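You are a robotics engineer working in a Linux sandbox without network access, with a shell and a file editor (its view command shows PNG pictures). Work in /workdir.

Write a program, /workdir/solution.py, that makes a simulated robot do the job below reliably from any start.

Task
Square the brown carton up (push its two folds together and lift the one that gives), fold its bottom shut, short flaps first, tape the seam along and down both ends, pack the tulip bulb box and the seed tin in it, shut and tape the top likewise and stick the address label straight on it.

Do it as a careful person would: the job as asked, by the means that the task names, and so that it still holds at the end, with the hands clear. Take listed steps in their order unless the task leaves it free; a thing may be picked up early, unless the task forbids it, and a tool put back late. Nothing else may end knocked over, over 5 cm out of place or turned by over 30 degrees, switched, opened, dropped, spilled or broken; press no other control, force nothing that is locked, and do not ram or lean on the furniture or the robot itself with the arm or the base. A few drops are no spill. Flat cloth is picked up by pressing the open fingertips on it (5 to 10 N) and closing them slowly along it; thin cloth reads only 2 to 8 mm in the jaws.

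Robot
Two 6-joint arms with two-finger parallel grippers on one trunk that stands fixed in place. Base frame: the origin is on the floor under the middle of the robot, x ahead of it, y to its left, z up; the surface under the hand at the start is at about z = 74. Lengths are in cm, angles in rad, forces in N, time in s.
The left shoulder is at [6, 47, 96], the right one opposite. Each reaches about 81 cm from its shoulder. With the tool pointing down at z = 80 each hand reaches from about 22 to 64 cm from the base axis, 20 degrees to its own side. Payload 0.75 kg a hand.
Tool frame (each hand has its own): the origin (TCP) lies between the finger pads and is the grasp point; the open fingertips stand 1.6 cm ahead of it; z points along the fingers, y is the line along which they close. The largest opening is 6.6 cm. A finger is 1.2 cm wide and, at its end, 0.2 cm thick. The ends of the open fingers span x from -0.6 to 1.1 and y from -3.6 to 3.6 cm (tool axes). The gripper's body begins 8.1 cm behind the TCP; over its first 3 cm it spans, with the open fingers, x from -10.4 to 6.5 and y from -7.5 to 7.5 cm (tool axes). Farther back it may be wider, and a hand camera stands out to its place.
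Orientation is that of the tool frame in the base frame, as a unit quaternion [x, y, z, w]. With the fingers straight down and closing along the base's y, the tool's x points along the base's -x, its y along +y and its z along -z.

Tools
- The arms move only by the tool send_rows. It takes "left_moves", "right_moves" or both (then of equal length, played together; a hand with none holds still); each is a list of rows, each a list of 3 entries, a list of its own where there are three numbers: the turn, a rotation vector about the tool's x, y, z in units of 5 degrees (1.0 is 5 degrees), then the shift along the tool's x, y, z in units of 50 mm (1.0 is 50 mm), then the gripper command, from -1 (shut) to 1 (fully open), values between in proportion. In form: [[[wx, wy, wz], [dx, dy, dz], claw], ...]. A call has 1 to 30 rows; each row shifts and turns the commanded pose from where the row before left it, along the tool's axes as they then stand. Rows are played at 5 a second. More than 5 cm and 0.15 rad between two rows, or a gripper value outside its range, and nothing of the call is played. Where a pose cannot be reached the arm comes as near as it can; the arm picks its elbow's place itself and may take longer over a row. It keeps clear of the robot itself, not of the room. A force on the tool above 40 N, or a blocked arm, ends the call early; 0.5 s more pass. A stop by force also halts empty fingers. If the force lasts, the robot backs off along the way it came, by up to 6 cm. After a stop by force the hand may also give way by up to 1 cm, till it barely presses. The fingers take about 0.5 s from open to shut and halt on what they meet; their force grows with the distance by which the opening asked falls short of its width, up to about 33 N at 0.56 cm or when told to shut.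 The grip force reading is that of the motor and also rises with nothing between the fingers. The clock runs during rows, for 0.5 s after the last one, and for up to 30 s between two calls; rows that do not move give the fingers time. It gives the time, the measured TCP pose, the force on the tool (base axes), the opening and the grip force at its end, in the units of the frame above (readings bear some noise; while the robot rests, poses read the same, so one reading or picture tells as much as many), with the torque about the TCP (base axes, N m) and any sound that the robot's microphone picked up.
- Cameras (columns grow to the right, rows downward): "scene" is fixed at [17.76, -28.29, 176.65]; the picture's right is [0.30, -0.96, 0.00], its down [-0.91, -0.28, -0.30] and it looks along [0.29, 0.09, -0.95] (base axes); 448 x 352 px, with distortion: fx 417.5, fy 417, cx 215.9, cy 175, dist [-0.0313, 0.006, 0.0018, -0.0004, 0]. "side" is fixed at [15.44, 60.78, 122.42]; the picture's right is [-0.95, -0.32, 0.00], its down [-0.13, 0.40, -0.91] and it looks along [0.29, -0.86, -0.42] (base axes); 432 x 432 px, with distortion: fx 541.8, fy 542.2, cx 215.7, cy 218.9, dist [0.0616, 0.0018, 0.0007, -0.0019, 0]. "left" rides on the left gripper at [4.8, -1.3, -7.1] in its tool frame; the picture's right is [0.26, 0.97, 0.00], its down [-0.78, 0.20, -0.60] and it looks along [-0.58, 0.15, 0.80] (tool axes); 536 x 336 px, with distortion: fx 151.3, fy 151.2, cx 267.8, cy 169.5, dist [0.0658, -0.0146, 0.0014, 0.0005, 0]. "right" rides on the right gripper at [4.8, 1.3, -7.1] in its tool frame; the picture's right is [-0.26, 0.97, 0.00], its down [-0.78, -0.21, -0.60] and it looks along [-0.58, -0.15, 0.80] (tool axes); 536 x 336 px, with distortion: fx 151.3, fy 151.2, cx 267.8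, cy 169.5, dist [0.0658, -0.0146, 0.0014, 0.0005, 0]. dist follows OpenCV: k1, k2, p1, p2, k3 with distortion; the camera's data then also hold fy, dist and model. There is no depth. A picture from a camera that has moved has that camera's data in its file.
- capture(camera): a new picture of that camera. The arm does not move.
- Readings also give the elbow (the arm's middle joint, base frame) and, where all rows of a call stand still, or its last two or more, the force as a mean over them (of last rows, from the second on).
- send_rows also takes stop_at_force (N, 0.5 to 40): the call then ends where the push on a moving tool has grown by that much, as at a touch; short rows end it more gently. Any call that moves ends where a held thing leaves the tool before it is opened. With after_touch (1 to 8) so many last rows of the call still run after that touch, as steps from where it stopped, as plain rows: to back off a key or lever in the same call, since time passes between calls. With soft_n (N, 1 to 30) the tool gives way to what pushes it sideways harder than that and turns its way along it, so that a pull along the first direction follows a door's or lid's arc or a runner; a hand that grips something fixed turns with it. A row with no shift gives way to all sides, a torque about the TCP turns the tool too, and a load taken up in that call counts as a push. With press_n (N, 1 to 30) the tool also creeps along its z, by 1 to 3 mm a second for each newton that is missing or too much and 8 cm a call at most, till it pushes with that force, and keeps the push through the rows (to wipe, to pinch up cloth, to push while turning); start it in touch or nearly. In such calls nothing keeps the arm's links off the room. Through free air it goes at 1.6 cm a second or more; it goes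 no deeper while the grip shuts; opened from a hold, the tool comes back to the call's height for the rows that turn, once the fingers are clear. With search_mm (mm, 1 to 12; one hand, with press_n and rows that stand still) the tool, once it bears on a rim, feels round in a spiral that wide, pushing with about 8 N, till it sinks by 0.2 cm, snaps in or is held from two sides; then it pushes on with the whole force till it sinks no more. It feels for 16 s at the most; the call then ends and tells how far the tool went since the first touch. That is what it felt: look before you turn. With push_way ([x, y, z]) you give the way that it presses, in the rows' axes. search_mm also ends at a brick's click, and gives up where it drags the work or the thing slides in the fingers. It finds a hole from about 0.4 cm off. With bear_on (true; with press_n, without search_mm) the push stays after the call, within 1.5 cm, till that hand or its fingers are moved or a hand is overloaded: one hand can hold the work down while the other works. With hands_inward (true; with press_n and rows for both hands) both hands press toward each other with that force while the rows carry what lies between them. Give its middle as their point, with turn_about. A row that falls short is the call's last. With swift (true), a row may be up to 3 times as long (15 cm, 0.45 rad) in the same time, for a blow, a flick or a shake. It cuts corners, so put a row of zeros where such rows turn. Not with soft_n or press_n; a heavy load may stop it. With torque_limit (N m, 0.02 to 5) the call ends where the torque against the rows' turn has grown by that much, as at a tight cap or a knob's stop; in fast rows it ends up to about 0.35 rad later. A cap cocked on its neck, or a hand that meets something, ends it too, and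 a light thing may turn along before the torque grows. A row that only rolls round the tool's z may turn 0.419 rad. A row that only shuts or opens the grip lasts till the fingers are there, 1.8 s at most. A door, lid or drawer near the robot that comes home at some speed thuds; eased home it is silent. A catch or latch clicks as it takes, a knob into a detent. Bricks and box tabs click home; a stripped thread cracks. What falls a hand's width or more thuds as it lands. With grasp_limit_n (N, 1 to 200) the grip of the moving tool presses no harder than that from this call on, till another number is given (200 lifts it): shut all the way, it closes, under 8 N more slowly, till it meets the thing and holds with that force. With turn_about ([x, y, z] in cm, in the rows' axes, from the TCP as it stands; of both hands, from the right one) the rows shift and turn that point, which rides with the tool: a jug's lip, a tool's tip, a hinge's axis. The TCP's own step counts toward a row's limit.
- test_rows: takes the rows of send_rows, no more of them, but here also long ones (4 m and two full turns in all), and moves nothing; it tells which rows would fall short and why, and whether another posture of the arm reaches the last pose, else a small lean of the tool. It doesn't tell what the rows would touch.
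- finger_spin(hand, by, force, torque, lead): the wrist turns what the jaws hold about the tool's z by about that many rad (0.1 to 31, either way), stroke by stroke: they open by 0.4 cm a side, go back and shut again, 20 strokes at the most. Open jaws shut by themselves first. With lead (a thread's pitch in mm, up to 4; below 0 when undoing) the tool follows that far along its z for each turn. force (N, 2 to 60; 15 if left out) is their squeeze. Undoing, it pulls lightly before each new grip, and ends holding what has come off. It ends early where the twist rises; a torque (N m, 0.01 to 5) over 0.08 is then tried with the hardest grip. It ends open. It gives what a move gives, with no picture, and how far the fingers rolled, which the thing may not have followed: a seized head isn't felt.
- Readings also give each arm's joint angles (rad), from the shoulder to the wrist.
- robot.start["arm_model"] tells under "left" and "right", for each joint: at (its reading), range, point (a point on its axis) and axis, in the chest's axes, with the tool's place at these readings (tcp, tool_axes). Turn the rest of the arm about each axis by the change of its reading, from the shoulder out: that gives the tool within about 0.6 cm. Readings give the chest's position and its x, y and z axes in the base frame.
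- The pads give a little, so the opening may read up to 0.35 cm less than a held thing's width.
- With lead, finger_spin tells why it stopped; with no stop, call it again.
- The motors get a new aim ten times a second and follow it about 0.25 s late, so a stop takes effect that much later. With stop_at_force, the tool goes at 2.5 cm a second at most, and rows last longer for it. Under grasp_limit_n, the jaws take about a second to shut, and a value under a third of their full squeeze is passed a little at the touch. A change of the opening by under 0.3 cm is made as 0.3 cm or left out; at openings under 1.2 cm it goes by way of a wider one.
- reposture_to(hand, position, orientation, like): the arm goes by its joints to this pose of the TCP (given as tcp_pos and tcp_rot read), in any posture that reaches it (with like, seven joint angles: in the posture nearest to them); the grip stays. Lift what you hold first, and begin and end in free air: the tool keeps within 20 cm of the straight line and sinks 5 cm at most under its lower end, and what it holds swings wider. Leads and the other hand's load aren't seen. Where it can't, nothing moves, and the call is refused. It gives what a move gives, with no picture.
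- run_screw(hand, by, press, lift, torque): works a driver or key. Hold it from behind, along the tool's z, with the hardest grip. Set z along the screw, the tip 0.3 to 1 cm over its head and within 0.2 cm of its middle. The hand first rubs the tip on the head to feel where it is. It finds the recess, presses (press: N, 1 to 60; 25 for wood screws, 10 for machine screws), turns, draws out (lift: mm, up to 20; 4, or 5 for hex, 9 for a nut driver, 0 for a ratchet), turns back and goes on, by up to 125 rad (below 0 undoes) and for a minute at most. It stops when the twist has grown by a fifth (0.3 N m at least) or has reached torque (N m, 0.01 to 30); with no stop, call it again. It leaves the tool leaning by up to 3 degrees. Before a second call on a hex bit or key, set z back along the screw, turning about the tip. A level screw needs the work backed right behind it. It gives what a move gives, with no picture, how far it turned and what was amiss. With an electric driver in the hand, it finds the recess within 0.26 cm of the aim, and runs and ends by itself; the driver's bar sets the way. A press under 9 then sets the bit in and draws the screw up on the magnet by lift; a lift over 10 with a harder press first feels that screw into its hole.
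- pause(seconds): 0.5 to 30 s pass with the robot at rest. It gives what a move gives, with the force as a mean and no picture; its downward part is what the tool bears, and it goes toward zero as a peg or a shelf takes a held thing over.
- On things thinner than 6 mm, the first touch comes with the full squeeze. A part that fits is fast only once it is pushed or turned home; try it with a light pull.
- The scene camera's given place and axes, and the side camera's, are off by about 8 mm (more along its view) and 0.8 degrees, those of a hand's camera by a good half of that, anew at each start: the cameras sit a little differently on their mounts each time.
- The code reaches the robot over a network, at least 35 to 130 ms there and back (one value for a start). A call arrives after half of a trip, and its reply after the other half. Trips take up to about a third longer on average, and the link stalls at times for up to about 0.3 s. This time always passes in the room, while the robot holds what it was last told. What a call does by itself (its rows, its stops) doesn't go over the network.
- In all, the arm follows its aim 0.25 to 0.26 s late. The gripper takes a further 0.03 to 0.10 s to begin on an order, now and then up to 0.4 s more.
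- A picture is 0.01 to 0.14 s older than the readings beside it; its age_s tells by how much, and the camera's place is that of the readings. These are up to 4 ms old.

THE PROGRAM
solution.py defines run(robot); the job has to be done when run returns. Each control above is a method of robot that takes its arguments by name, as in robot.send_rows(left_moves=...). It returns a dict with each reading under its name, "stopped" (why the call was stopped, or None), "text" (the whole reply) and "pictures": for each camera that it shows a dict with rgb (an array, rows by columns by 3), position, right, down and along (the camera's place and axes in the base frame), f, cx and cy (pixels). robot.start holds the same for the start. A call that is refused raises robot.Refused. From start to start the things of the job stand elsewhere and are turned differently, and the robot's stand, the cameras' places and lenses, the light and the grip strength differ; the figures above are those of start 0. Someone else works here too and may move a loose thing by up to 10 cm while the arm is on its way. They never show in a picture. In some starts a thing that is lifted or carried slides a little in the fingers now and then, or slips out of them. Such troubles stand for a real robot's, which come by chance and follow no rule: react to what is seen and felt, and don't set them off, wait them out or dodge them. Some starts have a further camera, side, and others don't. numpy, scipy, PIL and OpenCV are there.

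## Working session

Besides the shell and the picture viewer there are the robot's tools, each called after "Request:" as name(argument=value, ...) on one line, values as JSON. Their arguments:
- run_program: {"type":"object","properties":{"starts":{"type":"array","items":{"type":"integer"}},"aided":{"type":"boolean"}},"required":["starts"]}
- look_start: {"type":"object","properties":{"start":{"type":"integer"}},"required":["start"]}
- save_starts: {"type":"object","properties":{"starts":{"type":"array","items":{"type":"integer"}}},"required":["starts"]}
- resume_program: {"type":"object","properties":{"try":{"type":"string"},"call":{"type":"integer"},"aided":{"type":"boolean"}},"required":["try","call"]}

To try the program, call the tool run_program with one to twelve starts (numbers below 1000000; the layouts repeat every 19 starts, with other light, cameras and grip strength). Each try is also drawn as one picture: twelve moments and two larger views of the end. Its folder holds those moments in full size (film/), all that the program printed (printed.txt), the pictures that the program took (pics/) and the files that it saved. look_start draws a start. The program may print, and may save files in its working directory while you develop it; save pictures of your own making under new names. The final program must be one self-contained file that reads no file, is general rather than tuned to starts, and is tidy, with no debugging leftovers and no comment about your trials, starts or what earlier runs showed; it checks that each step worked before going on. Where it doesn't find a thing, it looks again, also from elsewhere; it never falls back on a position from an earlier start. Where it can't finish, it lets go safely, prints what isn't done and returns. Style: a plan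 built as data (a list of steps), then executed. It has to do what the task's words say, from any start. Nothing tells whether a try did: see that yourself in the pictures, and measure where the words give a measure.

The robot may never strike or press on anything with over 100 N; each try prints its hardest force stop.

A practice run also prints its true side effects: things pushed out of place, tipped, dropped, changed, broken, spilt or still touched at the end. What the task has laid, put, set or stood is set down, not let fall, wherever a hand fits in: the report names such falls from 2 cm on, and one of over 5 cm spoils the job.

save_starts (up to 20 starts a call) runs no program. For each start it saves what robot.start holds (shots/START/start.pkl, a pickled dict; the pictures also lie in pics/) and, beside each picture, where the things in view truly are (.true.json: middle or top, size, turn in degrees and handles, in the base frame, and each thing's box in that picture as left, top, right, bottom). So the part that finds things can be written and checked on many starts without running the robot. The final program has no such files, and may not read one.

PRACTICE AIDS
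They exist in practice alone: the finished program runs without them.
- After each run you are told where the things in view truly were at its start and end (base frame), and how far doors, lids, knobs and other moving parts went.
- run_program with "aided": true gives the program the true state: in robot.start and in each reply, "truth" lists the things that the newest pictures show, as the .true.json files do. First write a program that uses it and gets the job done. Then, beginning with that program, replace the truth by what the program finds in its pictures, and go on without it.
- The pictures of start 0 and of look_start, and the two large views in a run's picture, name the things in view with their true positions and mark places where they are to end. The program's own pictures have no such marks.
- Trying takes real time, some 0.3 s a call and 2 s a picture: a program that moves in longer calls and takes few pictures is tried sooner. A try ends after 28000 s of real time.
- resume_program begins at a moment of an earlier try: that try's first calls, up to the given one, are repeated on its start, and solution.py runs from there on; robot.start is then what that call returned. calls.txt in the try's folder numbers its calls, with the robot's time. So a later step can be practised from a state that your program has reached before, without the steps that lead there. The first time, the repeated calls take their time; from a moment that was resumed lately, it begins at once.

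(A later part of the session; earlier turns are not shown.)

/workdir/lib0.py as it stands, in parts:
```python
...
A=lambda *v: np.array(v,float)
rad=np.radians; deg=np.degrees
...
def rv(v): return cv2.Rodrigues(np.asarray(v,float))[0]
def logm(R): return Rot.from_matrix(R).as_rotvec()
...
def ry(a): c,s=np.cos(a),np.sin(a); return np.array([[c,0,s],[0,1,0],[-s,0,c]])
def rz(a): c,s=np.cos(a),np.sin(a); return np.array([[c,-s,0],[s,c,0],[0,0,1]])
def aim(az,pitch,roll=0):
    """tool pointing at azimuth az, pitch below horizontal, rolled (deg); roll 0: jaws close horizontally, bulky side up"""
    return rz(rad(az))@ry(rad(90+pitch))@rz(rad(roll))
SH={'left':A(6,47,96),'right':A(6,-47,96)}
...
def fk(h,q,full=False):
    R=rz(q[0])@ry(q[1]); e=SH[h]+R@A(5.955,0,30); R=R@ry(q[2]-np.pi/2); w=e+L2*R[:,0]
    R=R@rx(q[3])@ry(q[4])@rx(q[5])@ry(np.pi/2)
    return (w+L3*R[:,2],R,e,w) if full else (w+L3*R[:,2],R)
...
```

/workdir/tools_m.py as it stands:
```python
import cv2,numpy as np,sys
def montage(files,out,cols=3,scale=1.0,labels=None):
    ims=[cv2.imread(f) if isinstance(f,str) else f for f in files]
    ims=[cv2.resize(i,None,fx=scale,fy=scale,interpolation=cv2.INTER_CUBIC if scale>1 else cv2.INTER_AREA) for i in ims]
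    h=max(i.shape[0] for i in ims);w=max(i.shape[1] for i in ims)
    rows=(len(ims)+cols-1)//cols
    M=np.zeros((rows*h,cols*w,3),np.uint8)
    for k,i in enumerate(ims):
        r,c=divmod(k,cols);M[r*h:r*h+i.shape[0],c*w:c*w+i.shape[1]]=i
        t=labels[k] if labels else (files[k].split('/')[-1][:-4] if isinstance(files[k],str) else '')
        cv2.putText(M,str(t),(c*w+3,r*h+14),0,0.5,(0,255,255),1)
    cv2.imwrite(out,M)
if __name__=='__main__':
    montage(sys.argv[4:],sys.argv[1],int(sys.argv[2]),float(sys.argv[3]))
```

Request:
run_program(starts=[0,7,13], aided=true)

```text
start 0: the program ran to its end; ended at 236 s after 174 calls; force stops 0; side effects: none; picture: runs/021_start0/film.png
truly, at the start (base frame, cm): brown carton middle [43.0, -22.6, 74.2], turned -95.0 degrees; tulip bulb box middle [40.0, 0.0, 77.5], turned 1.0 degrees; brown carton inside top [38.6, -22.2, 81.8], turned -95.0 degrees; seed tin middle [44.1, 11.4, 77.7], turned -57.0 degrees; address label middle [60.1, -1.1, 81.5], turned -90.0 degrees; brown carton back wall middle [41.8, -37.5, 75.1], turned to 178.0 degrees (shut 90.0, open 0.0); brown carton back bottom flap middle [32.9, -36.8, 75.1], turned to 0.0 degrees (shut 90.0, open 0.0); brown carton back top flap middle [50.7, -38.2, 75.1], turned to 0.0 degrees (shut 90.0, open 0.0); brown carton left bottom flap middle [34.8, -18.9, 74.8], turned to 0.0 degrees (shut 90.0, open 0.0); label feeder middle [62.7, -1.1, 77.7], turned -90.0 degrees; brown carton front bottom flap middle [34.2, -21.8, 74.2], turned to 0.0 degrees (shut 90.0, open 0.0); brown carton left wall middle [43.3, -19.6, 74.8], turned to 2.0 degrees (shut 90.0, open 0.0); brown carton front top flap middle [51.9, -23.3, 74.2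], turned to 0.0 degrees (shut 90.0, open 0.0); brown carton left top flap middle [51.7, -20.3, 74.8], turned to 0.0 degrees (shut 90.0, open 0.0); red tape gun middle [49.5, -60.9, 76.9], turned -7.0 degrees
truly, at the end (base frame, cm): brown carton middle [43.0, -22.6, 74.2], turned -95.0 degrees; tulip bulb box middle [40.0, 0.0, 77.5], turned 1.0 degrees; brown carton inside top [38.6, -22.2, 81.8], turned -95.0 degrees; seed tin middle [44.1, 11.4, 77.7], turned -57.0 degrees; address label middle [60.1, -1.1, 81.5], turned -90.0 degrees; brown carton right bottom flap middle [33.1, -39.8, 74.4], turned to -0.0 degrees (shut 90.0, open 0.0); brown carton back bottom flap middle [32.9, -36.8, 75.1], turned to 0.0 degrees (shut 90.0, open 0.0); red tape gun middle [49.5, -60.9, 76.9], turned -7.0 degrees; brown carton back wall middle [41.8, -37.5, 75.1], turned to 178.0 degrees (shut 90.0, open 0.0)
truly, parts that move: brown carton back wall turns from 90 (shut) to 0 (open) degrees: 178 at the start, 178 to 178 on the way, 178 at the end; brown carton back bottom flap turns from 90 (shut) to 0 (open) degrees: 0 at the start, 0 to 0 on the way, 0 at the end; brown carton back top flap turns from 90 (shut) to 0 (open) degrees: 0 at the start, 0 to 0 on the way, 0 at the end; brown carton left bottom flap turns from 90 (shut) to 0 (open) degrees: 0 at the start, 0 to 0 on the way, 0 at the end; brown carton front bottom flap turns from 90 (shut) to 0 (open) degrees: 0 at the start, 0 to 0 on the way, 0 at the end; brown carton left wall turns from 90 (shut) to 0 (open) degrees: 2 at the start, 2 to 2 on the way, 2 at the end; brown carton front top flap turns from 90 (shut) to 0 (open) degrees: 0 at the start, 0 to 0 on the way, 0 at the end; brown carton left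 top flap turns from 90 (shut) to 0 (open) degrees: 0 at the start, 0 to 0 on the way, 0 at the end

start 7: the program ran to its end; ended at 240 s after 174 calls; force stops 0; side effects: none; picture: runs/021_start7/film.png
truly, at the start (base frame, cm): brown carton middle [35.8, -10.6, 74.2], turned -88.0 degrees; tulip bulb box middle [29.3, 10.2, 77.5], turned 1.0 degrees; brown carton inside top [31.4, -10.8, 81.8], turned -88.0 degrees; seed tin middle [27.2, 18.5, 77.7], turned -98.0 degrees; address label middle [48.2, 11.4, 81.5], turned -112.0 degrees; label feeder middle [50.6, 10.4, 77.7], turned -112.0 degrees; brown carton left wall middle [35.7, -7.6, 74.8], turned to 2.0 degrees (shut 90.0, open 0.0); brown carton left bottom flap middle [27.2, -7.9, 74.8], turned to 0.0 degrees (shut 90.0, open 0.0); brown carton front bottom flap middle [26.9, -10.9, 74.2], turned to 0.0 degrees (shut 90.0, open 0.0); brown carton left top flap middle [44.2, -7.2, 74.8], turned to 0.0 degrees (shut 90.0, open 0.0); brown carton front top flap middle [44.7, -10.2, 74.2], turned to 0.0 degrees (shut 90.0, open 0.0); brown carton back wall middle [36.4, -25.6, 75.1], turned to 178.0 degrees (shut 90.0, open 0.0); brown carton back bottom flap middle [27.5, -25.9, 75.1], turned to 0.0 degrees (shut 90.0, open 0.0); brown carton back top flap middle [45.3, -25.2, 75.1], turned to 0.0 degrees (shut 90.0, open 0.0); leaflet middle [71.6, -12.0, 87.3], turned -90.0 degrees
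truly, at the end (base frame, cm): tulip bulb box middle [29.3, 10.2, 77.5], turned 1.0 degrees; brown carton inside top [31.4, -10.8, 81.8], turned -88.0 degrees; seed tin middle [27.2, 18.5, 77.7], turned -98.0 degrees; address label middle [48.2, 11.4, 81.5], turned -112.0 degrees; red tape gun middle [35.7, -49.0, 76.9], turned 19.0 degrees; brown carton right bottom flap middle [28.0, -28.9, 74.4], turned to -0.0 degrees (shut 90.0, open 0.0)
truly, parts that move: brown carton left wall turns from 90 (shut) to 0 (open) degrees: 2 at the start, 2 to 2 on the way, 2 at the end; brown carton left bottom flap turns from 90 (shut) to 0 (open) degrees: 0 at the start, 0 to 0 on the way, 0 at the end; brown carton front bottom flap turns from 90 (shut) to 0 (open) degrees: 0 at the start, 0 to 0 on the way, 0 at the end; brown carton left top flap turns from 90 (shut) to 0 (open) degrees: 0 at the start, 0 to 0 on the way, 0 at the end; brown carton front top flap turns from 90 (shut) to 0 (open) degrees: 0 at the start, 0 to 0 on the way, 0 at the end; brown carton back wall turns from 90 (shut) to 0 (open) degrees: 178 at the start, 178 to 178 on the way, 178 at the end; brown carton back bottom flap turns from 90 (shut) to 0 (open) degrees: 0 at the start, 0 to 0 on the way, 0 at the end; brown carton back top flap turns from 90 (shut) to 0 (open) degrees: 0 at the start, 0 to 0 on the way, 0 at the end

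start 13: the program crashed; ended at 0 s after 0 calls; force stops 0; side effects: none; picture: runs/021_start13/film.png
truly, at the start (base frame, cm): brown carton middle [30.0, -22.0, 74.2], turned -90.0 degrees; tulip bulb box middle [24.3, -0.1, 77.5], turned -107.0 degrees; brown carton inside top [25.5, -22.0, 81.8], turned -90.0 degrees; seed tin middle [35.9, 10.0, 77.7], turned -171.0 degrees; address label middle [44.0, 1.5, 81.5], turned -90.0 degrees; label feeder middle [46.6, 1.5, 77.7], turned -90.0 degrees; brown carton left top flap middle [38.5, -19.0, 74.8], turned to 0.0 degrees (shut 90.0, open 0.0); brown carton left wall middle [30.0, -19.0, 74.8], turned to 2.0 degrees (shut 90.0, open 0.0); brown carton front top flap middle [38.9, -22.0, 74.2], turned to 0.0 degrees (shut 90.0, open 0.0); brown carton left bottom flap middle [21.5, -19.0, 74.8], turned to 0.0 degrees (shut 90.0, open 0.0); brown carton back wall middle [30.0, -37.0, 75.1], turned to 178.0 degrees (shut 90.0, open 0.0); brown carton front bottom flap middle [21.1, -22.0, 74.2], turned to 0.0 degrees (shut 90.0, open 0.0); brown carton back top flap middle [38.9, -37.0, 75.1], turned to 0.0 degrees (shut 90.0, open 0.0); brown carton back bottom flap middle [21.1, -37.0, 75.1], turned to 0.0 degrees (shut 90.0, open 0.0); brown carton right wall middle [30.0, -40.0, 74.4], turned to 2.0 degrees (shut 90.0, open 0.0); brown carton right top flap middle [38.5, -40.0, 74.4], turned to -0.0 degrees (shut 90.0, open 0.0)
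truly, at the end (base frame, cm): brown carton middle [30.0, -22.0, 74.2], turned -90.0 degrees; tulip bulb box middle [24.3, -0.1, 77.5], turned -107.0 degrees; brown carton inside top [25.5, -22.0, 81.8], turned -90.0 degrees; seed tin middle [35.9, 10.0, 77.7], turned -171.0 degrees; address label middle [44.0, 1.5, 81.5], turned -90.0 degrees; label feeder middle [46.6, 1.5, 77.7], turned -90.0 degrees; brown carton left top flap middle [38.5, -19.0, 74.8], turned to 0.0 degrees (shut 90.0, open 0.0); brown carton left wall middle [30.0, -19.0, 74.8], turned to 2.0 degrees (shut 90.0, open 0.0); brown carton front top flap middle [38.9, -22.0, 74.2], turned to 0.0 degrees (shut 90.0, open 0.0); brown carton left bottom flap middle [21.5, -19.0, 74.8], turned to 0.0 degrees (shut 90.0, open 0.0); brown carton back wall middle [30.0, -37.0, 75.1], turned to 178.0 degrees (shut 90.0, open 0.0); brown carton front bottom flap middle [21.1, -22.0, 74.2], turned to 0.0 degrees (shut 90.0, open 0.0); brown carton back top flap middle [38.9, -37.0, 75.1], turned to 0.0 degrees (shut 90.0, open 0.0); brown carton back bottom flap middle [21.1, -37.0, 75.1], turned to 0.0 degrees (shut 90.0, open 0.0); brown carton right wall middle [30.0, -40.0, 74.4], turned to 2.0 degrees (shut 90.0, open 0.0); brown carton right top flap middle [38.5, -40.0, 74.4], turned to -0.0 degrees (shut 90.0, open 0.0)
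truly, parts that move: brown carton left top flap turns from 90 (shut) to 0 (open) degrees: 0 at the start, 0 to 0 on the way, 0 at the end; brown carton left wall turns from 90 (shut) to 0 (open) degrees: 2 at the start, 2 to 2 on the way, 2 at the end; brown carton front top flap turns from 90 (shut) to 0 (open) degrees: 0 at the start, 0 to 0 on the way, 0 at the end; brown carton left bottom flap turns from 90 (shut) to 0 (open) degrees: 0 at the start, 0 to 0 on the way, 0 at the end; brown carton back wall turns from 90 (shut) to 0 (open) degrees: 178 at the start, 178 to 178 on the way, 178 at the end; brown carton front bottom flap turns from 90 (shut) to 0 (open) degrees: 0 at the start, 0 to 0 on the way, 0 at the end; brown carton back top flap turns from 90 (shut) to 0 (open) degrees: 0 at the start, 0 to 0 on the way, 0 at the end; brown carton back bottom flap turns from 90 (shut) to 0 (open) degrees: 0 at the start, 0 to 0 on the way, 0 at the end
Traceback (most recent call last):
  File "solution.py", line 166, in run
    b.go(**{h:(b.cmd[h][0]+A(0,0,max(0,105-b.cmd[h][0][2])),b.cmd[h][1]) for h in SH})
    ~~~~^^^^^^^^^^^^^^^^^^^^^^^^^^^^^^^^^^^^^^^^^^^^^^^^^^^^^^^^^^^^^^^^^^^^^^^^^^^^^^
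  File "solution.py", line 85, in go
    return s.play(hold,kw,**{h:[k+tuple(t[2:]) for k in s.line(h,t[0],t[1],n)] for h,t in T.items()})
           ~~~~~~^^^^^^^^^^^^^^^^^^^^^^^^^^^^^^^^^^^^^^^^^^^^^^^^^^^^^^^^^^^^^^^^^^^^^^^^^^^^^^^^^^^^
  File "solution.py", line 65, in play
    if margin(q2)<0: raise RuntimeError(f'{h} unreachable {p} {q2}')
                     ^^^^^^^^^^^^^^^^^^^^^^^^^^^^^^^^^^^^^^^^^^^^^^^
RuntimeError: left unreachable [35.17 -0.97 99.67] None
```

```bash
cd /workdir; cat > a1.py <<'EOF'
from lib0 import *; import pickle
import matplotlib; 
EOF
python3 -c "import matplotlib" 2>&1; cat > a1.py <<'EOF'
from lib0 import *; import pickle
for st in (0,7):
  D=pickle.load(open(f'runs/021_start{st}/id.pkl','rb'))
  for h in SH:
    L=[d for d in D if d['kind']==h]
    E=deg(np.array([d['q']-d['qc'] for d in L])); E1=deg(np.array([d['q1']-d['qc'] for d in L])); S=np.array([d['qc']-d['q0'] for d in L])
    print(st,h,'creep',np.abs(E-E1).mean(0))
    for s in (1,-1):
        print('  dir',s,' '.join(f"{E[S[:,j]*s>0.06,j].mean():6.2f}±{E[S[:,j]*s>0.06,j].std():.2f}" for j in range(6)))
D=pickle.load(open(f'runs/021_start0/id.pkl','rb'))
from tools_m import *
L=[d for d in D if d['kind'] in SH]
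montage([D[0]['pic']['rgb'][8:344,:,::-1].copy()]+[d['pic']['rgb'][:,44:492,::-1].copy() for d in L[::7]],'v/a.png',3,0.8,list(range(9)))
print({k:v for k,v in L[0]['pic'].items() if k!='rgb'})
EOF
python3 a1.py
```

```text
Traceback (most recent call last):
  File "<string>", line 1, in <module>
    import matplotlib
ModuleNotFoundError: No module named 'matplotlib'
0 left creep [0.02 0.05 0.1  0.14 0.1  0.08]
  dir 1   0.04±0.13  -0.56±0.32  -0.11±0.12  -0.27±0.27  -0.28±0.19  -0.21±0.56
  dir -1   0.00±0.15   0.75±0.27   0.57±0.49   0.13±0.68   0.19±0.30   0.21±0.32
0 right creep [0.01 0.07 0.07 0.12 0.09 0.1 ]
  dir 1   0.15±0.10  -0.15±0.20  -0.36±0.20  -0.53±0.57  -0.23±0.25   0.02±0.30
  dir -1   0.34±0.17   0.75±0.30   0.35±0.27  -0.23±0.35   0.03±0.23   0.36±0.27
7 left creep [0.02 0.05 0.11 0.15 0.08 0.1 ]
  dir 1  -0.10±0.13  -0.32±0.20  -0.23±0.14   0.16±0.19  -0.22±0.22  -0.16±0.19
  dir -1  -0.05±0.13   1.04±0.28   0.56±0.33   0.46±0.32   0.12±0.19   0.18±0.25
7 right creep [0.01 0.05 0.09 0.11 0.06 0.07]
  dir 1  -0.22±0.23  -0.42±0.19   0.06±0.16   0.55±0.43  -0.38±0.20  -0.49±0.58
  dir -1  -0.12±0.24   0.69±0.36   0.68±0.23   0.38±0.63   0.06±0.44  -0.12±0.36
{'position': array([39.66, -1.98, 99.34]), 'right': array([ 0.77, -0.4 ,  0.5 ]), 'down': array([-0.63, -0.38,  0.67]), 'along': array([-0.08, -0.83, -0.55]), 'f': 151.3, 'cx': 267.8, 'cy': 169.5, 'fy': 151.2, 'dist': array([ 0.07, -0.01,  0.  ,  0.  ,  0.  ]), 'model': 'radial', 'age_s': 0.089}
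```

View /workdir/v/a.png

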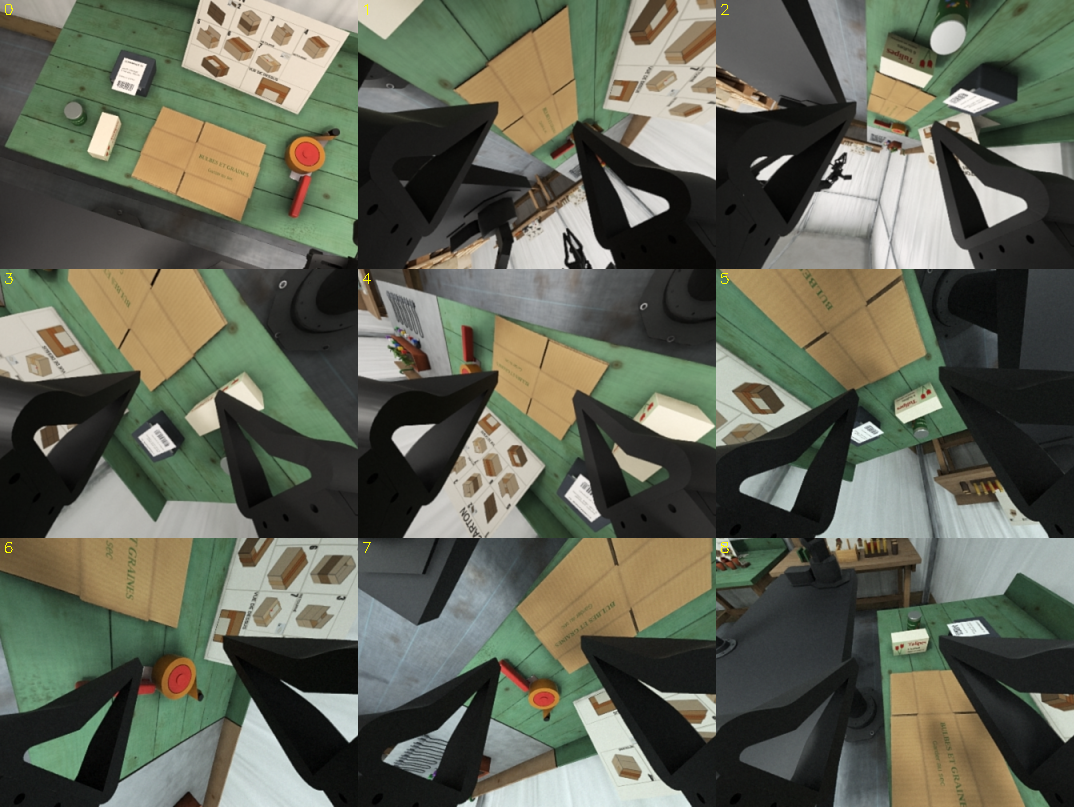

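```bash
cd /workdir; cat > reg.py <<'EOF'
from lib0 import *; import pickle
from scipy import ndimage as ni
class Cam:
    def __init__(s,p):
        s.rgb=np.asarray(p['rgb']); s.C=A(*p['position']); R=np.column_stack([p['right'],p['down'],p['along']])
        U,_,V=np.linalg.svd(R); s.R=U@V
        s.K=np.array([[p['f'],0,p['cx']],[0,p.get('fy',p['f']),p['cy']],[0,0,1]]); s.d=A(*p.get('dist',[0]*5))
        s.L=np.log(s.rgb.astype(np.float32)+12)
    def move(s,xi): s.C=s.C+xi[:3]; s.R=rv(xi[3:])@s.R
    def uv(s,P):
        Q=(np.asarray(P)-s.C)@s.R; z=np.maximum(Q[...,2],1e-3); x=Q[...,0]/z; y=Q[...,1]/z
        k1,k2,p1,p2,k3=s.d; r=np.minimum(x*x+y*y,4.5); g=1+r*(k1+r*(k2+r*k3))
        return np.stack([s.K[0,0]*(x*g+2*p1*x*y+p2*(r+2*x*x))+s.K[0,2],s.K[1,1]*(y*g+p1*(r+2*y*y)+2*p2*x*y)+s.K[1,2]],-1)
    def ray(s,uv):
        uv=np.asarray(uv,float); n=cv2.undistortPoints(uv.reshape(-1,1,2),s.K,s.d).reshape(uv.shape)
        return np.concatenate([n,np.ones_like(n[...,:1])],-1)@s.R.T
    def hit(s,uv,z): d=s.ray(uv); return s.C+d*((z-s.C[2])/d[...,2:])
    def at(s,im,P,b=0):
        m=s.uv(P).astype(np.float32); return cv2.remap(im,np.clip(m[...,0],-9,2000),np.clip(m[...,1],-9,2000),cv2.INTER_LINEAR,borderValue=b)
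def classes(L):
    r,g,b=L[...,0],L[...,1],L[...,2]
    green=(g-r>0.13)&(g-b>0.05); brown=(r-g>0.08)&(r-g<0.45)&(g-b>0.2)
    return green,brown
RES=0.25
def grid(x0=10,x1=82,y0=-80,y1=48,res=RES):
    x,y=np.meshgrid(np.arange(x1,x0,-res),np.arange(y1,y0,-res),indexing='ij'); return np.stack([x,y,0*x+74],-1)
def disk(r): n=int(r/RES); return cv2.getStructuringElement(cv2.MORPH_ELLIPSE,(2*n+1,2*n+1))
def biggest(m):
    l,n=ni.label(m); return l==1+np.argmax(np.bincount(l.ravel())[1:]) if n else m
def surface(c):
    """pixels that show the table or flat card"""
    g,b=classes(cv2.GaussianBlur(c.L,(0,0),0.7)); m=(g|b).astype(np.uint8)
    m=cv2.morphologyEx(m,cv2.MORPH_CLOSE,np.ones((5,5),np.uint8)); return cv2.erode(m,np.ones((3,3),np.uint8),borderValue=0).astype(np.float32)
def feats(L,w,s):
    """chroma and high-passed brightness at scale s (cm), normalised convolution"""
    def bl(a,k): return cv2.GaussianBlur(a*w,(0,0),k)/np.maximum(cv2.GaussianBlur(w,(0,0),k),1e-3)
    Y=L.mean(-1); return np.stack([bl(L[...,0]-L[...,1],s),bl(Y,s)-bl(Y,3*s)],-1)
def plane_jac(P,C):
    d=P-C; v=np.concatenate([np.broadcast_to(np.eye(3),d.shape[:-1]+(3,3)),np.cross(np.eye(3),d[...,None,:])],-2)
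    return v[...,:2]-d[...,None,:2]*(v[...,2:]/d[...,None,2:])
def normal_eq(sc,c,P,ms,s):
    k=max(1,int(s/RES/1.2)); d=P-c.C; dist=np.linalg.norm(d,axis=-1)
    w=(ms*(c.at(c.mask,P)>0.9)*(-d[...,2]/dist>0.33)).astype(np.float32)
    if w.sum()<1500: return None
    ii,jj=np.nonzero(w); S=np.s_[ii.min():ii.max()+1,jj.min():jj.max()+1]; P=P[S]; w=w[S]; dist=dist[S]
    dn=lambda a:cv2.resize(a,(a.shape[1]//k,a.shape[0]//k),interpolation=cv2.INTER_AREA) if k>1 else a
    wk=dn(w); Lh=dn(c.at(c.L,P)*w[...,None])/np.maximum(wk,1e-3)[...,None]; Ls=dn(sc.at(sc.L,P)*w[...,None])/np.maximum(wk,1e-3)[...,None]
    Pk=dn(P.astype(np.float32)); step=abs(Pk[0,0,0]-Pk[1,0,0])
    Fh=feats(Lh,wk,s/step); Fs=feats(Ls,wk,s/step); m=wk>0.9
    F=(Fh+Fs)/2; G=-np.stack([np.gradient(F,axis=0),np.gradient(F,axis=1)],-1)[m]/step
    Fh=Fh[m]; Fs=Fs[m]; r=np.empty_like(Fh)
    for j in range(2):
        g=np.clip((Fh[:,j].std()+0.01)/(Fs[:,j].std()+0.01),0.7,1.4); r[:,j]=Fh[:,j]-g*Fs[:,j]; r[:,j]-=np.median(r[:,j])
    Q=Pk[m].astype(float); J=np.einsum('nfk,npk->nfp',G,np.concatenate([plane_jac(Q,c.C),-plane_jac(Q,sc.C)],1))
    sig=np.maximum(1.5*np.median(np.abs(r),0),0.008)+np.linalg.norm(G,axis=-1)*0.25*s
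    W=1/(sig**2+0.25*r**2)*(np.minimum(1,30/dn(dist.astype(np.float32))[m])**2)[:,None]*(step/max(s,0.5))**2/30
    JW=(J*W[...,None]).reshape(-1,12)
    cc=[np.corrcoef(Fh[:,j],Fs[:,j])[0,1] for j in range(2)]
    return JW.T@J.reshape(-1,12),JW.T@r.ravel(),cc,m.sum()*step**2
def align(sc,c,P,ms):
    c.mask=surface(c); C0,R0=c.C.copy(),c.R.copy(); Pr=np.diag(1/A(1.5,1.5,1.5,.1,.1,.1)**2)
    for s,n in ((2.5,6),(1.2,5),(0.6,5),(0.3,6)):
        for i in range(n):
            o=normal_eq(sc,c,P,ms,s)
            if o is None: return None
            H,g,cc,area=o; x=np.r_[c.C-C0,logm(c.R@R0.T)]
            dx=np.linalg.solve(H[:6,:6]+Pr,g[:6]-Pr@x); c.move(dx*(1.5 if i<n-2 else 1))
    return H,cc,area,np.r_[c.C-C0,deg(logm(c.R@R0.T))]
def tablemap(sc):
    P=grid(); g,b=classes(sc.at(sc.L,P)); card=biggest(cv2.morphologyEx(b.astype(np.uint8),cv2.MORPH_OPEN,disk(1)))
    card=cv2.morphologyEx(card.astype(np.uint8),cv2.MORPH_CLOSE,disk(2)); g=biggest(cv2.morphologyEx(g.astype(np.uint8),cv2.MORPH_CLOSE,disk(.6)))
    ms=cv2.erode(cv2.morphologyEx((g|(card>0)).astype(np.uint8),cv2.MORPH_CLOSE,disk(.8)),disk(1.2)).astype(np.float32)
    P[...,2]+=cv2.GaussianBlur(cv2.dilate(card,disk(.3)).astype(np.float32),(0,0),2)*1.0
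    return P,ms
if __name__=='__main__':
  import sys
  for f in sys.argv[1:]:
    D=pickle.load(open(f'runs/{f}/id.pkl','rb')); sc=Cam(D[0]['pic']); P,ms=tablemap(sc); out=[]; V=[]
    for d in D:
        if d['kind'] not in SH: continue
        c=Cam(d['pic']); c0=(c.C.copy(),c.R.copy()); t=time.time(); o=align(sc,c,P,ms)
        if o is None: continue
        H,cc,area,x=o; sd=np.sqrt(np.diag(np.linalg.inv(H[:6,:6]+1e-6*np.eye(6))))
        if len(out)%3==0: print(d['kind'][0],x,'cc',np.round(cc,2),int(area),'sd',sd[:3].max().round(2),deg(sd[3:].max()).round(2),round(time.time()-t,1))
        out.append(dict(h=d['kind'],q=d['q'],qc=d['qc'],q0=d['q0'],pose=d['pose'],F=d['F'],c0=c0,c=(c.C,c.R),H=H,cc=cc,area=area))
    pickle.dump(out,open(f'runs/{f}/al.pkl','wb'))
  cv2.imwrite('v/a.png',(sc.at(sc.rgb,P)*(0.4+0.6*ms[...,None]))[...,::-1])
EOF
python3 reg.py 021_start7 021_start0
```

```text
l [ 0.87 -0.12  0.91 -2.79  4.17  3.55] cc [0.99 0.74] 2154 sd 0.1 0.17 0.7
l [ 1.03  0.97  0.65 -3.73  4.4   3.08] cc [0.96 0.77] 2639 sd 0.17 0.25 0.7
l [ 0.34  0.02  0.37 -4.38  3.5   4.28] cc [0.89 0.67] 2555 sd 0.12 0.18 0.7
l [ 0.92  0.04  0.99 -3.07  4.24  3.25] cc [0.95 0.62] 2004 sd 0.09 0.16 0.7
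l [ 0.25  0.6  -0.17 -3.47  4.42  3.65] cc [0.82 0.68] 1791 sd 0.14 0.22 0.6
l [ 0.76 -0.1   0.39 -3.34  3.81  4.92] cc [0.99 0.87] 1034 sd 0.22 0.48 0.4
l [ 0.74  0.64  0.66 -4.01  4.26  2.54] cc [0.89 0.76] 1909 sd 0.16 0.2 0.6
l [ 0.51  0.1   0.1  -2.79  4.53  3.48] cc [0.92 0.59] 2002 sd 0.16 0.26 0.6
l [ 1.    0.19  0.43 -3.33  4.17  4.64] cc [0.83 0.64] 1848 sd 0.17 0.22 0.6
r [ 1.06  0.02 -1.42  0.46 -2.02 -2.54] cc [0.98 0.71] 1973 sd 0.13 0.2 0.6
r [ 0.43  0.82 -1.21  1.68 -0.69 -2.6 ] cc [1.   0.93] 1840 sd 0.13 0.2 0.6
r [ 0.39 -0.54 -1.37  2.34  0.61 -1.08] cc [1.   0.86] 2481 sd 0.11 0.15 0.7
r [ 1.28 -0.33 -0.99  1.37 -1.42 -2.32] cc [0.97 0.76] 2325 sd 0.1 0.14 0.7
r [ 0.41  0.6  -1.16  1.43 -0.87 -2.49] cc [0.99 0.82] 2942 sd 0.1 0.15 0.8
r [ 0.12  0.68 -0.41  0.44  1.11 -2.63] cc [0.93 0.69] 1287 sd 0.18 0.21 0.6
r [ 1.03 -0.25 -0.4   2.97 -0.38 -0.88] cc [0.93 0.64] 1180 sd 0.14 0.21 0.6
r [ 0.52  0.55 -1.38  1.26 -1.37 -2.4 ] cc [1.   0.88] 2269 sd 0.12 0.17 0.8
r [ 0.49 -0.83 -1.59  0.32  1.15 -2.73] cc [0.94 0.69] 2788 sd 0.11 0.15 0.8
l [0.45 0.94 0.43 0.24 0.55 0.57] cc [0.97 0.69] 1996 sd 0.12 0.18 0.6
l [ 0.28  0.78  0.48  0.88 -0.14  1.04] cc [0.98 0.69] 2244 sd 0.08 0.15 0.7
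l [0.09 0.88 0.3  1.27 0.33 0.6 ] cc [0.98 0.22] 1988 sd 0.13 0.15 0.7
l [ 0.19  0.34  0.85  1.31  0.73 -0.64] cc [0.92 0.32] 1923 sd 0.21 0.27 0.6
l [ 0.56  0.79  0.41  0.45  1.33 -0.56] cc [0.95 0.63] 1665 sd 0.22 0.21 0.5
l [0.32 0.7  0.4  0.6  0.63 0.77] cc [1.  0.8] 1727 sd 0.1 0.17 0.6
l [0.58 1.29 0.71 0.79 0.13 0.84] cc [0.97 0.64] 1537 sd 0.25 0.22 0.6
l [0.06 0.84 0.26 1.25 0.52 0.51] cc [0.96 0.29] 2308 sd 0.12 0.16 0.7
l [0.88 0.68 0.59 0.9  1.03 0.26] cc [0.87 0.66] 2475 sd 0.15 0.24 0.8
r [ 0.2   1.27  0.2   2.46  0.79 -0.79] cc [0.99 0.71] 1864 sd 0.19 0.22 0.6
r [ 0.23  0.82 -0.17  2.9  -0.4  -0.97] cc [0.98 0.39] 2378 sd 0.09 0.14 0.8
r [ 0.77 -0.67 -0.49  4.88  0.15 -0.13] cc [0.97 0.2 ] 1382 sd 0.14 0.26 0.5
r [ 0.07  1.14 -0.1   2.51  0.1  -1.26] cc [0.99 0.64] 2102 sd 0.11 0.19 0.7
r [-0.81 -0.24  0.24  3.97 -1.74 -0.99] cc [1.   0.24] 835 sd 0.28 0.52 0.5
r [ 0.07  0.46 -0.12  2.72 -1.49 -0.76] cc [0.97 0.44] 1971 sd 0.13 0.2 0.7
r [-0.26  0.72  0.12  1.83 -0.95 -1.36] cc [1.   0.88] 1814 sd 0.18 0.28 0.7
r [-0.2   0.79 -0.39  1.9  -1.09 -1.07] cc [0.98 0.8 ] 1957 sd 0.11 0.16 0.7
r [ 0.47  0.94  0.12  3.03  0.72 -0.89] cc [1.   0.76] 2297 sd 0.14 0.23 0.7[ WARN:0@66.922] global loadsave.cpp:1063 imwrite_ Unsupported depth image for selected encoder is fallbacked to CV_8U.
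```

View /workdir/v/a.png

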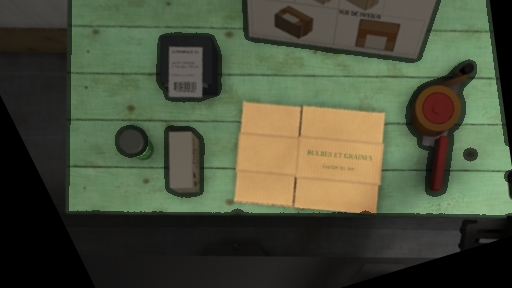

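```bash
cd /workdir; cat > a2.py <<'EOF'
from reg import *
def jac(h,q):
    p,R=fk(h,q); J=np.zeros((6,6))
    for j in range(6):
        d=np.zeros(6); d[j]=1e-5; p2,R2=fk(h,q+d); J[:3,j]=(p2-p)/1e-5; J[3:,j]=logm(R2@R.T)/1e-5
    return J
def skew(v): return np.cross(np.eye(3),v)
def grav(h,q):
    # joint torques of gravity, crude masses (kg) at link middles
    t=np.zeros(6)
    def E(q):
        p,R,e,w=fk(h,q,True); return 9.81*(0.8*(e[2]*.75)+0.9*(e[2]+w[2])/2+0.2*w[2]+0.7*(w+9*R[:,2]-1*R[:,0])[2])/100
    for j in range(6):
        d=np.zeros(6); d[j]=1e-5; t[j]=(E(q+d)-E(q))/1e-5
    return t
def cols(o,names):
    h=o['h']; p,R=o['pose']; r=o['c0'][0]-p; T=np.eye(6); T[:3,3:]=-skew(r); J=jac(h,o['q']); C=[];S=[]
    B=np.zeros((6,6)); B[:3,:3]=R; B[3:,3:]=R; s6=lambda a,b:[a]*3+[rad(b)]*3
    for n in names:
        if n=='const': C.append(T); S+=s6(1,4)
        if n=='mount': C.append(B); S+=s6(.3,.4)
        if n=='tool': C.append(T@B); S+=s6(.5,3)
        if n=='joint': C.append(T@J); S+=[rad(2)]*6
        if n=='flex': C.append(T@J*grav(h,o['q'])); S+=[rad(.5)]*6
        if n=='lash': C.append(T@J*np.sign(o['qc']-o['q0'])); S+=[rad(.5)]*6
        if n=='gain': C.append(T@J*(o['q']-A(-.8 if h=='left' else .4,.3,1.8,0,1.2,0))); S+=[.02]*6
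        if n=='sin': C+= [T@J*np.sin(o['q']),T@J*np.cos(o['q'])]; S+=[rad(1)]*12
        if n=='lin':
            for k in range(3): C.append(T*(p-A(35,0 if h=='left' else -28,98))[k]/20); S+=s6(.5,1)
        if n=='zvec':
            for k in range(3): C.append(T*R[k,2]); S+=s6(.5,1)
        if n=='yaw':
            Q=np.zeros((6,6)); Q[:3,:3]=Q[3:,3:]=rz(o['q'][0]); C.append(T@Q); S+=s6(1,4)
        if n=='fore':
            Q=np.zeros((6,6)); Q[:3,:3]=Q[3:,3:]=rz(o['q'][0])@ry(o['q'][1]+o['q'][2]); C.append(T@Q); S+=s6(1,4)
    return np.hstack(C),A(*S)
def fit(O,names,show=False):
    n=len(cols(O[0],names)[1]); S=np.r_[[.6]*3,[rad(.6)]*3,np.tile(cols(O[0],names)[1],2)]; N=np.diag(1/S**2); g=np.zeros(len(S)); E=[]
    for o in O:
        M=np.zeros((12,len(S))); M[6:,:6]=np.eye(6); k=6+n*(o['h']=='right'); M[:6,k:k+n]=cols(o,names)[0]
        y=np.r_[o['c'][0]-o['c0'][0],logm(o['c'][1]@o['c0'][1].T),np.zeros(6)]
        H=o['H']; G=np.linalg.solve(H[:6,:6],H[:6,6:]); M=M[:6]+G@M[6:]; y=y[:6]
        W=np.linalg.inv(np.linalg.inv(H[:6,:6])+np.diag(A(.1,.1,.1,.002,.002,.002)**2)); E.append((M,y,W))
    w=np.ones(len(E))
    for it in range(5):
        NN=N+sum(k*M.T@W@M for k,(M,y,W) in zip(w,E)); g=sum(k*M.T@W@y for k,(M,y,W) in zip(w,E)); x=np.linalg.solve(NN,g)
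        r=np.array([y-M@np.linalg.solve(NN-k*M.T@W@M,g-k*M.T@W@y) for k,(M,y,W) in zip(w,E)]); ch=np.array([e@W@e for e,(M,y,W) in zip(r,E)]); w=1/(1+ch/40)
    print(f"{'+'.join(names):38s} loo pos {np.median(np.abs(r[:,:3]),0)*1.48} rot {deg(np.median(np.abs(r[:,3:]),0))*1.48} chi {np.median(ch):.1f}")
    if show:
        print(' scene',x[:3],deg(x[3:6]))
        for k in range(2):
            v=x[6+k*n:6+k*n+n].copy(); v[S[6:6+n]<.09]*=57.3; print(v.reshape(-1,6))
if __name__=='__main__':
  for f in ('021_start7','021_start0'):
    O=[o for o in pickle.load(open(f'runs/{f}/al.pkl','rb')) if o['cc'][0]>.85 and o['area']>1000]; print(f,len(O))
    for m in ('const','joint','yaw','fore','const joint','const lin','const zvec','const tool','yaw joint','const joint flex','const joint lash','const joint gain','const joint sin','const joint lin','const joint lin zvec flex'): fit(O,['mount']+m.split())
EOF
python3 a2.py
```

```text
021_start7 48
mount+const                            loo pos [0.26 0.17 0.24] rot [0.81 0.66 0.51] chi 51.7
mount+joint                            loo pos [0.11 0.17 0.14] rot [0.21 0.25 0.13] chi 3.5
mount+yaw                              loo pos [0.17 0.2  0.23] rot [0.3  0.26 0.5 ] chi 17.8
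mount+fore                             loo pos [0.17 0.23 0.25] rot [0.26 0.32 0.19] chi 14.3
mount+const+joint                      loo pos [0.11 0.11 0.11] rot [0.17 0.19 0.11] chi 2.3
mount+const+lin                        loo pos [0.23 0.14 0.23] rot [0.41 0.41 0.39] chi 15.3
mount+const+zvec                       loo pos [0.25 0.13 0.19] rot [0.71 0.62 0.39] chi 39.1
mount+const+tool                       loo pos [0.26 0.17 0.24] rot [0.81 0.55 0.54] chi 51.3
mount+yaw+joint                        loo pos [0.08 0.1  0.08] rot [0.17 0.22 0.1 ] chi 2.0
mount+const+joint+flex                 loo pos [0.12 0.12 0.1 ] rot [0.17 0.19 0.1 ] chi 2.3
mount+const+joint+lash                 loo pos [0.11 0.12 0.11] rot [0.16 0.2  0.1 ] chi 2.8
mount+const+joint+gain                 loo pos [0.12 0.12 0.08] rot [0.17 0.19 0.1 ] chi 2.1
mount+const+joint+sin                  loo pos [0.13 0.12 0.09] rot [0.18 0.2  0.1 ] chi 2.6
mount+const+joint+lin                  loo pos [0.1  0.1  0.08] rot [0.16 0.15 0.1 ] chi 2.1
mount+const+joint+lin+zvec+flex        loo pos [0.11 0.09 0.09] rot [0.17 0.21 0.08] chi 2.3
021_start0 47
mount+const                            loo pos [0.25 0.2  0.24] rot [0.22 0.54 0.34] chi 13.7
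mount+joint                            loo pos [0.14 0.13 0.13] rot [0.17 0.21 0.12] chi 2.3
mount+yaw                              loo pos [0.15 0.17 0.21] rot [0.21 0.2  0.35] chi 6.9
mount+fore                             loo pos [0.2  0.17 0.22] rot [0.24 0.23 0.33] chi 6.9
mount+const+joint                      loo pos [0.1  0.14 0.09] rot [0.17 0.17 0.13] chi 2.4
mount+const+lin                        loo pos [0.22 0.2  0.24] rot [0.35 0.21 0.31] chi 9.7
mount+const+zvec                       loo pos [0.2  0.2  0.15] rot [0.31 0.42 0.26] chi 9.2
mount+const+tool                       loo pos [0.24 0.2  0.23] rot [0.25 0.53 0.29] chi 12.4
mount+yaw+joint                        loo pos [0.09 0.14 0.12] rot [0.18 0.18 0.12] chi 2.7
mount+const+joint+flex                 loo pos [0.1  0.15 0.09] rot [0.18 0.17 0.12] chi 2.2
mount+const+joint+lash                 loo pos [0.1  0.15 0.1 ] rot [0.21 0.2  0.12] chi 2.5
mount+const+joint+gain                 loo pos [0.11 0.13 0.11] rot [0.18 0.17 0.14] chi 2.5
mount+const+joint+sin                  loo pos [0.1  0.13 0.1 ] rot [0.17 0.19 0.11] chi 2.2
mount+const+joint+lin                  loo pos [0.12 0.15 0.16] rot [0.18 0.2  0.13] chi 2.9
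mount+const+joint+lin+zvec+flex        loo pos [0.11 0.12 0.12] rot [0.21 0.17 0.13] chi 3.1
```

```bash
cd /workdir; cat > a3.py <<'EOF'
from a2 import *
for f in ('021_start7','021_start0'):
    O=[o for o in pickle.load(open(f'runs/{f}/al.pkl','rb')) if o['cc'][0]>.85 and o['area']>1000]; print(f,len(O))
    for m in ('joint','joint flex','joint const','joint yaw'): fit(O,['mount']+m.split(),True)
EOF
python3 a3.py; python3 -c "
import pickle
for s in (0,7):
  d=pickle.load(open(f'shots/{s}/start.pkl','rb')); print(d['chest position'],d['chest axes']); print(d['arm_model']['left'] if s==0 else '')
"
```

```text
021_start7 48
mount+joint                            loo pos [0.11 0.17 0.14] rot [0.21 0.25 0.13] chi 3.5
 scene [-0.37  0.08  0.7 ] [ 0.32 -0.03  0.14]
[[ 0.08  0.22 -0.69 -0.   -0.33 -0.07]
 [ 2.05 -0.43  0.43 -5.16 -0.58 -0.9 ]]
[[-0.69  0.18  1.03 -0.16 -0.62  0.04]
 [ 0.    0.03  0.05  0.1  -1.49  2.37]]
mount+joint+flex                       loo pos [0.1  0.16 0.12] rot [0.24 0.25 0.12] chi 3.4
 scene [-0.35  0.14  0.78] [0.32 0.01 0.2 ]
[[ 0.06  0.21 -0.65  0.01 -0.32 -0.07]
 [ 2.08 -0.93 -0.18 -5.16 -0.66 -0.94]
 [ 0.   -0.03 -0.24 -0.15  0.11  0.2 ]]
[[-0.68  0.19  1.01 -0.15 -0.62  0.04]
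 [ 0.03  0.19 -0.07  0.13 -1.46  2.32]
 [ 0.    0.01 -0.01 -0.11  0.45 -0.07]]
mount+joint+const                      loo pos [0.11 0.11 0.11] rot [0.17 0.19 0.11] chi 2.3
 scene [-0.14 -0.03  0.66] [ 0.29 -0.01 -0.13]
[[ 0.04  0.19 -0.74 -0.01 -0.28 -0.08]
 [ 1.55 -0.03  0.12 -5.17 -0.47 -1.09]
 [ 0.45  0.17  0.1  -0.22 -0.21  0.03]]
[[-0.66  0.16  0.75 -0.22 -0.64  0.05]
 [-0.28 -0.01 -0.08  0.16 -1.31  2.59]
 [-0.07 -0.09 -0.4  -0.05 -0.09  0.28]]
mount+joint+yaw                        loo pos [0.08 0.1  0.08] rot [0.17 0.22 0.1 ] chi 2.0
 scene [-0.08  0.39  0.66] [0.17 0.28 0.3 ]
[[ 0.05  0.19 -0.74 -0.03 -0.29 -0.07]
 [ 1.93 -0.04 -0.26 -4.95 -0.51 -0.99]
 [-0.51  0.01 -0.16 -0.33  0.17  0.23]]
[[-0.67  0.18  0.78 -0.19 -0.64  0.05]
 [ 0.33 -0.08  0.2  -0.   -1.32  2.46]
 [ 0.17 -0.08 -0.27  0.17 -0.16 -0.03]]
021_start0 47
mount+joint                            loo pos [0.14 0.13 0.13] rot [0.17 0.21 0.12] chi 2.3
 scene [ 0.12  0.68 -0.03] [-0.72 -0.11  0.8 ]
[[ 0.21  0.16 -0.31 -0.02 -0.31 -0.1 ]
 [ 0.24  0.05 -0.18  0.76  0.69 -1.6 ]]
[[-0.36 -0.14  0.18 -0.51  0.22 -0.02]
 [-0.17 -0.03 -0.1   1.72 -1.65 -0.47]]
mount+joint+flex                       loo pos [0.14 0.15 0.13] rot [0.19 0.18 0.12] chi 2.4
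 scene [ 0.17  0.65 -0.06] [-0.69 -0.07  0.83]
[[ 0.2   0.16 -0.26 -0.01 -0.32 -0.1 ]
 [ 0.25 -0.14 -0.53  0.74  0.67 -1.62]
 [ 0.   -0.   -0.13 -0.18 -0.09 -0.01]]
[[-0.36 -0.14  0.19 -0.51  0.22 -0.01]
 [-0.13  0.01 -0.08  1.75 -1.63 -0.47]
 [ 0.    0.01  0.01 -0.22 -0.01  0.01]]
mount+joint+const                      loo pos [0.1  0.14 0.09] rot [0.17 0.17 0.13] chi 2.4
 scene [-0.09  0.02 -0.37] [-0.44 -0.16  0.35]
[[ 0.21  0.16 -0.26 -0.01 -0.32 -0.09]
 [-0.34  0.2  -0.17  0.77  0.66 -1.55]
 [ 0.55 -0.05  0.2  -0.01  0.01  0.13]]
[[-0.37 -0.13  0.05 -0.49  0.23 -0.01]
 [-0.75 -0.17 -0.03  1.69 -1.54 -0.35]
 [-0.3   0.   -0.27  0.17 -0.07  0.22]]
mount+joint+yaw                        loo pos [0.09 0.14 0.12] rot [0.18 0.18 0.12] chi 2.7
 scene [ 0.22  0.16 -0.17] [-0.47 -0.08  0.86]
[[ 0.22  0.16 -0.24 -0.02 -0.32 -0.09]
 [ 0.18  0.19 -0.19  0.93  0.63 -1.51]
 [ 0.02 -0.    0.23 -0.21  0.05  0.19]]
[[-0.36 -0.13  0.08 -0.49  0.23 -0.01]
 [-0.26 -0.47  0.29  1.65 -1.57 -0.34]
 [ 0.22 -0.01 -0.22  0.17 -0.08  0.24]]
[-0.0, -0.01, 95.99] [[1.0, -0.0002, 0.0], [0.0002, 1.0, 0.0], [0.0, 0.0, 1.0]]
{'at': [0.96726, 0.58748, 0.0, 0.81559, 0.00035, 1.75632, 0.96098], 'range': [[-3.05433, 3.05433], [-1.81514, 1.22173], [0.0, 0.0], [0.03491, 3.10669], [-3.05433, 3.05433], [-1.8326, 2.19911], [-3.05433, 3.05433]], 'point': [[6.0, 47.0, -4.81], [6.0, 47.0, 0.0], [6.0, 47.0, 0.0], [18.25, 29.23, 21.67], [29.45, 12.99, 25.0], [35.04, 4.88, 26.67], [34.93, 5.03, 16.2]], 'axis': [[0.0, 0.0, -1.0], [0.8233, 0.5676, 0.0], [0.0, 0.0, 0.0], [0.8233, 0.5676, 0.0], [-0.5597, 0.8118, -0.1668], [0.8233, 0.5676, -0.0004], [0.0105, -0.0146, 0.9998]], 'slides': [False, False, False, False, False, False, False], 'tcp': [34.84, 5.17, 6.7], 'tool_axes': [[-0.9999, 0.0054, 0.0098], [0.0056, 0.9999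, 0.0145], [-0.0097, 0.0146, -0.9998]]}
[0.02, 0.0, 96.0] [[1.0, -0.0002, 0.0], [0.0002, 1.0, 0.0], [0.0, 0.0, 1.0]]
```

```bash
cd /workdir
cat > a4.py <<'EOF'
from a2 import *
def design(O,sj,sb):
    S=np.r_[[.5,.5,.8],[rad(.5)]*3,np.tile(np.r_[.35,.35,.6,[rad(.35)]*3,rad(A(*sj)),[sb]*3,[1e-5]*3],2)]; E=[]; n=18
    for o in O:
        M=np.zeros((12,len(S))); M[6:,:6]=np.eye(6); k=6+n*(o['h']=='right'); M[:6,k:k+n]=cols(o,['mount','joint','const'])[0]
        y=np.r_[o['c'][0]-o['c0'][0],logm(o['c'][1]@o['c0'][1].T)]
        H=o['H']; G=np.linalg.solve(H[:6,:6],H[:6,6:]); T=np.zeros((3,len(S))); T[:,k+6:k+12]=jac(o['h'],o['q'])[:3]; T[:,k+12:k+15]=np.eye(3)
        T-=np.hstack([np.eye(3),-skew(o['pose'][0]*A(1,1,0)+A(0,0,75)-A(18,-28,177)),np.zeros((3,len(S)-6))])*A(1,1,0)[:,None]
        E.append((M[:6]+G@M[6:],y,np.linalg.inv(np.linalg.inv(H[:6,:6])+np.diag(A(.1,.1,.1,.002,.002,.002)**2)),T))
    return S,E
def solve(S,E):
    w=np.ones(len(E))
    for it in range(4):
        x=np.linalg.solve(np.diag(1/S**2)+sum(k*M.T@W@M for k,(M,y,W,T) in zip(w,E)),sum(k*M.T@W@y for k,(M,y,W,T) in zip(w,E)))
        w=1/(1+np.array([(y-M@x)@W@(y-M@x) for M,y,W,T in E])/20)
    return x
rng=np.random.default_rng(0)
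for f in ('021_start7','021_start0'):
    O=[o for o in pickle.load(open(f'runs/{f}/al.pkl','rb')) if o['cc'][0]>.85 and o['area']>1000]
    for sb in (1e-4,.2):
      S,E=design(O,(1.2,.4,.4,3,2,2),sb); x=solve(S,E)
      for n in (5,8,12):
        e=[]
        for t in range(30):
            I=np.concatenate([rng.choice([i for i,o in enumerate(O) if o['h']==h],n,replace=False) for h in SH]); x2=solve(S,[E[i] for i in I]); e+=[k[3]@(x2-x) for k in E]
        print(f,sb,n,np.sqrt(np.mean(np.square(e),0)))
    print('tip err raw',np.sqrt(np.mean([(k[3][:,6:]@x[6:])**2 for k in E],0)))
    for h in SH:
        L=[o for o in O if o['h']==h]; s=''
        for j in range(6):
            K=[o for o in L if abs(o['qc'][j]-o['q0'][j])>.05]; y=deg([o['q'][j]-o['qc'][j] for o in K]); sg=np.sign([o['qc'][j]-o['q0'][j] for o in K]); t=np.array([grav(h,o['q'])[j] for o in K])
            M=np.column_stack([sg*0+1,-sg,-sg*np.abs(t),t]); c=np.linalg.solve(M.T@M+np.diag([0,0,.5,.5]),M.T@y); s+=f' {c}±{(y-M@c).std():.2f}'
        print(h,s)
EOF
python3 a4.py
```

```text
021_start7 0.0001 5 [0.15 0.11 0.09]
021_start7 0.0001 8 [0.07 0.06 0.05]
021_start7 0.0001 12 [0.05 0.04 0.03]
021_start7 0.2 5 [0.11 0.08 0.09]
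021_start7 0.2 8 [0.06 0.05 0.06]
021_start7 0.2 12 [0.03 0.03 0.05]
tip err raw [0.42 0.39 0.32]
left  [-0.08  0.03  0.    0.  ]±0.13 [-0.68  0.34  0.06 -0.13]±0.15 [-0.45  0.12  0.07 -0.16]±0.25 [ 0.32  0.12  0.09 -0.01]±0.21 [-0.05  0.15  0.14  0.06]±0.19 [ 0.02  0.17 -0.03 -0.05]±0.20
right  [-0.17  0.05  0.    0.  ]±0.23 [-0.1  -0.08  0.13 -0.07]±0.24 [-0.19 -0.28  0.15 -0.14]±0.20 [ 0.44  0.02 -0.39  0.61]±0.50 [-0.12  0.22 -0.08  0.69]±0.31 [-0.31  0.19 -0.14 -0.11]±0.51
021_start0 0.0001 5 [0.08 0.07 0.06]
021_start0 0.0001 8 [0.05 0.05 0.04]
021_start0 0.0001 12 [0.03 0.03 0.03]
021_start0 0.2 5 [0.07 0.07 0.08]
021_start0 0.2 8 [0.04 0.05 0.06]
021_start0 0.2 12 [0.03 0.04 0.04]
tip err raw [0.28 0.41 0.13]
left  [ 0.02 -0.02  0.    0.  ]±0.15 [-1.13  0.63  0.03 -0.16]±0.18 [ 2.31  2.03 -0.41  0.5 ]±0.31 [ 0.06  0.36 -0.55  0.55]±0.46 [-0.07  0.2   0.16 -0.08]±0.26 [ 0.01  0.22  0.08 -0.13]±0.45
right  [0.24 0.09 0.   0.  ]±0.14 [-0.62  0.27  0.06 -0.19]±0.11 [-0.82  0.66 -0.09 -0.21]±0.24 [-0.32  0.08 -0.04 -0.18]±0.48 [-0.09  0.17 -0.22 -0.17]±0.24 [ 0.17  0.17 -0.05  0.05]±0.30
```

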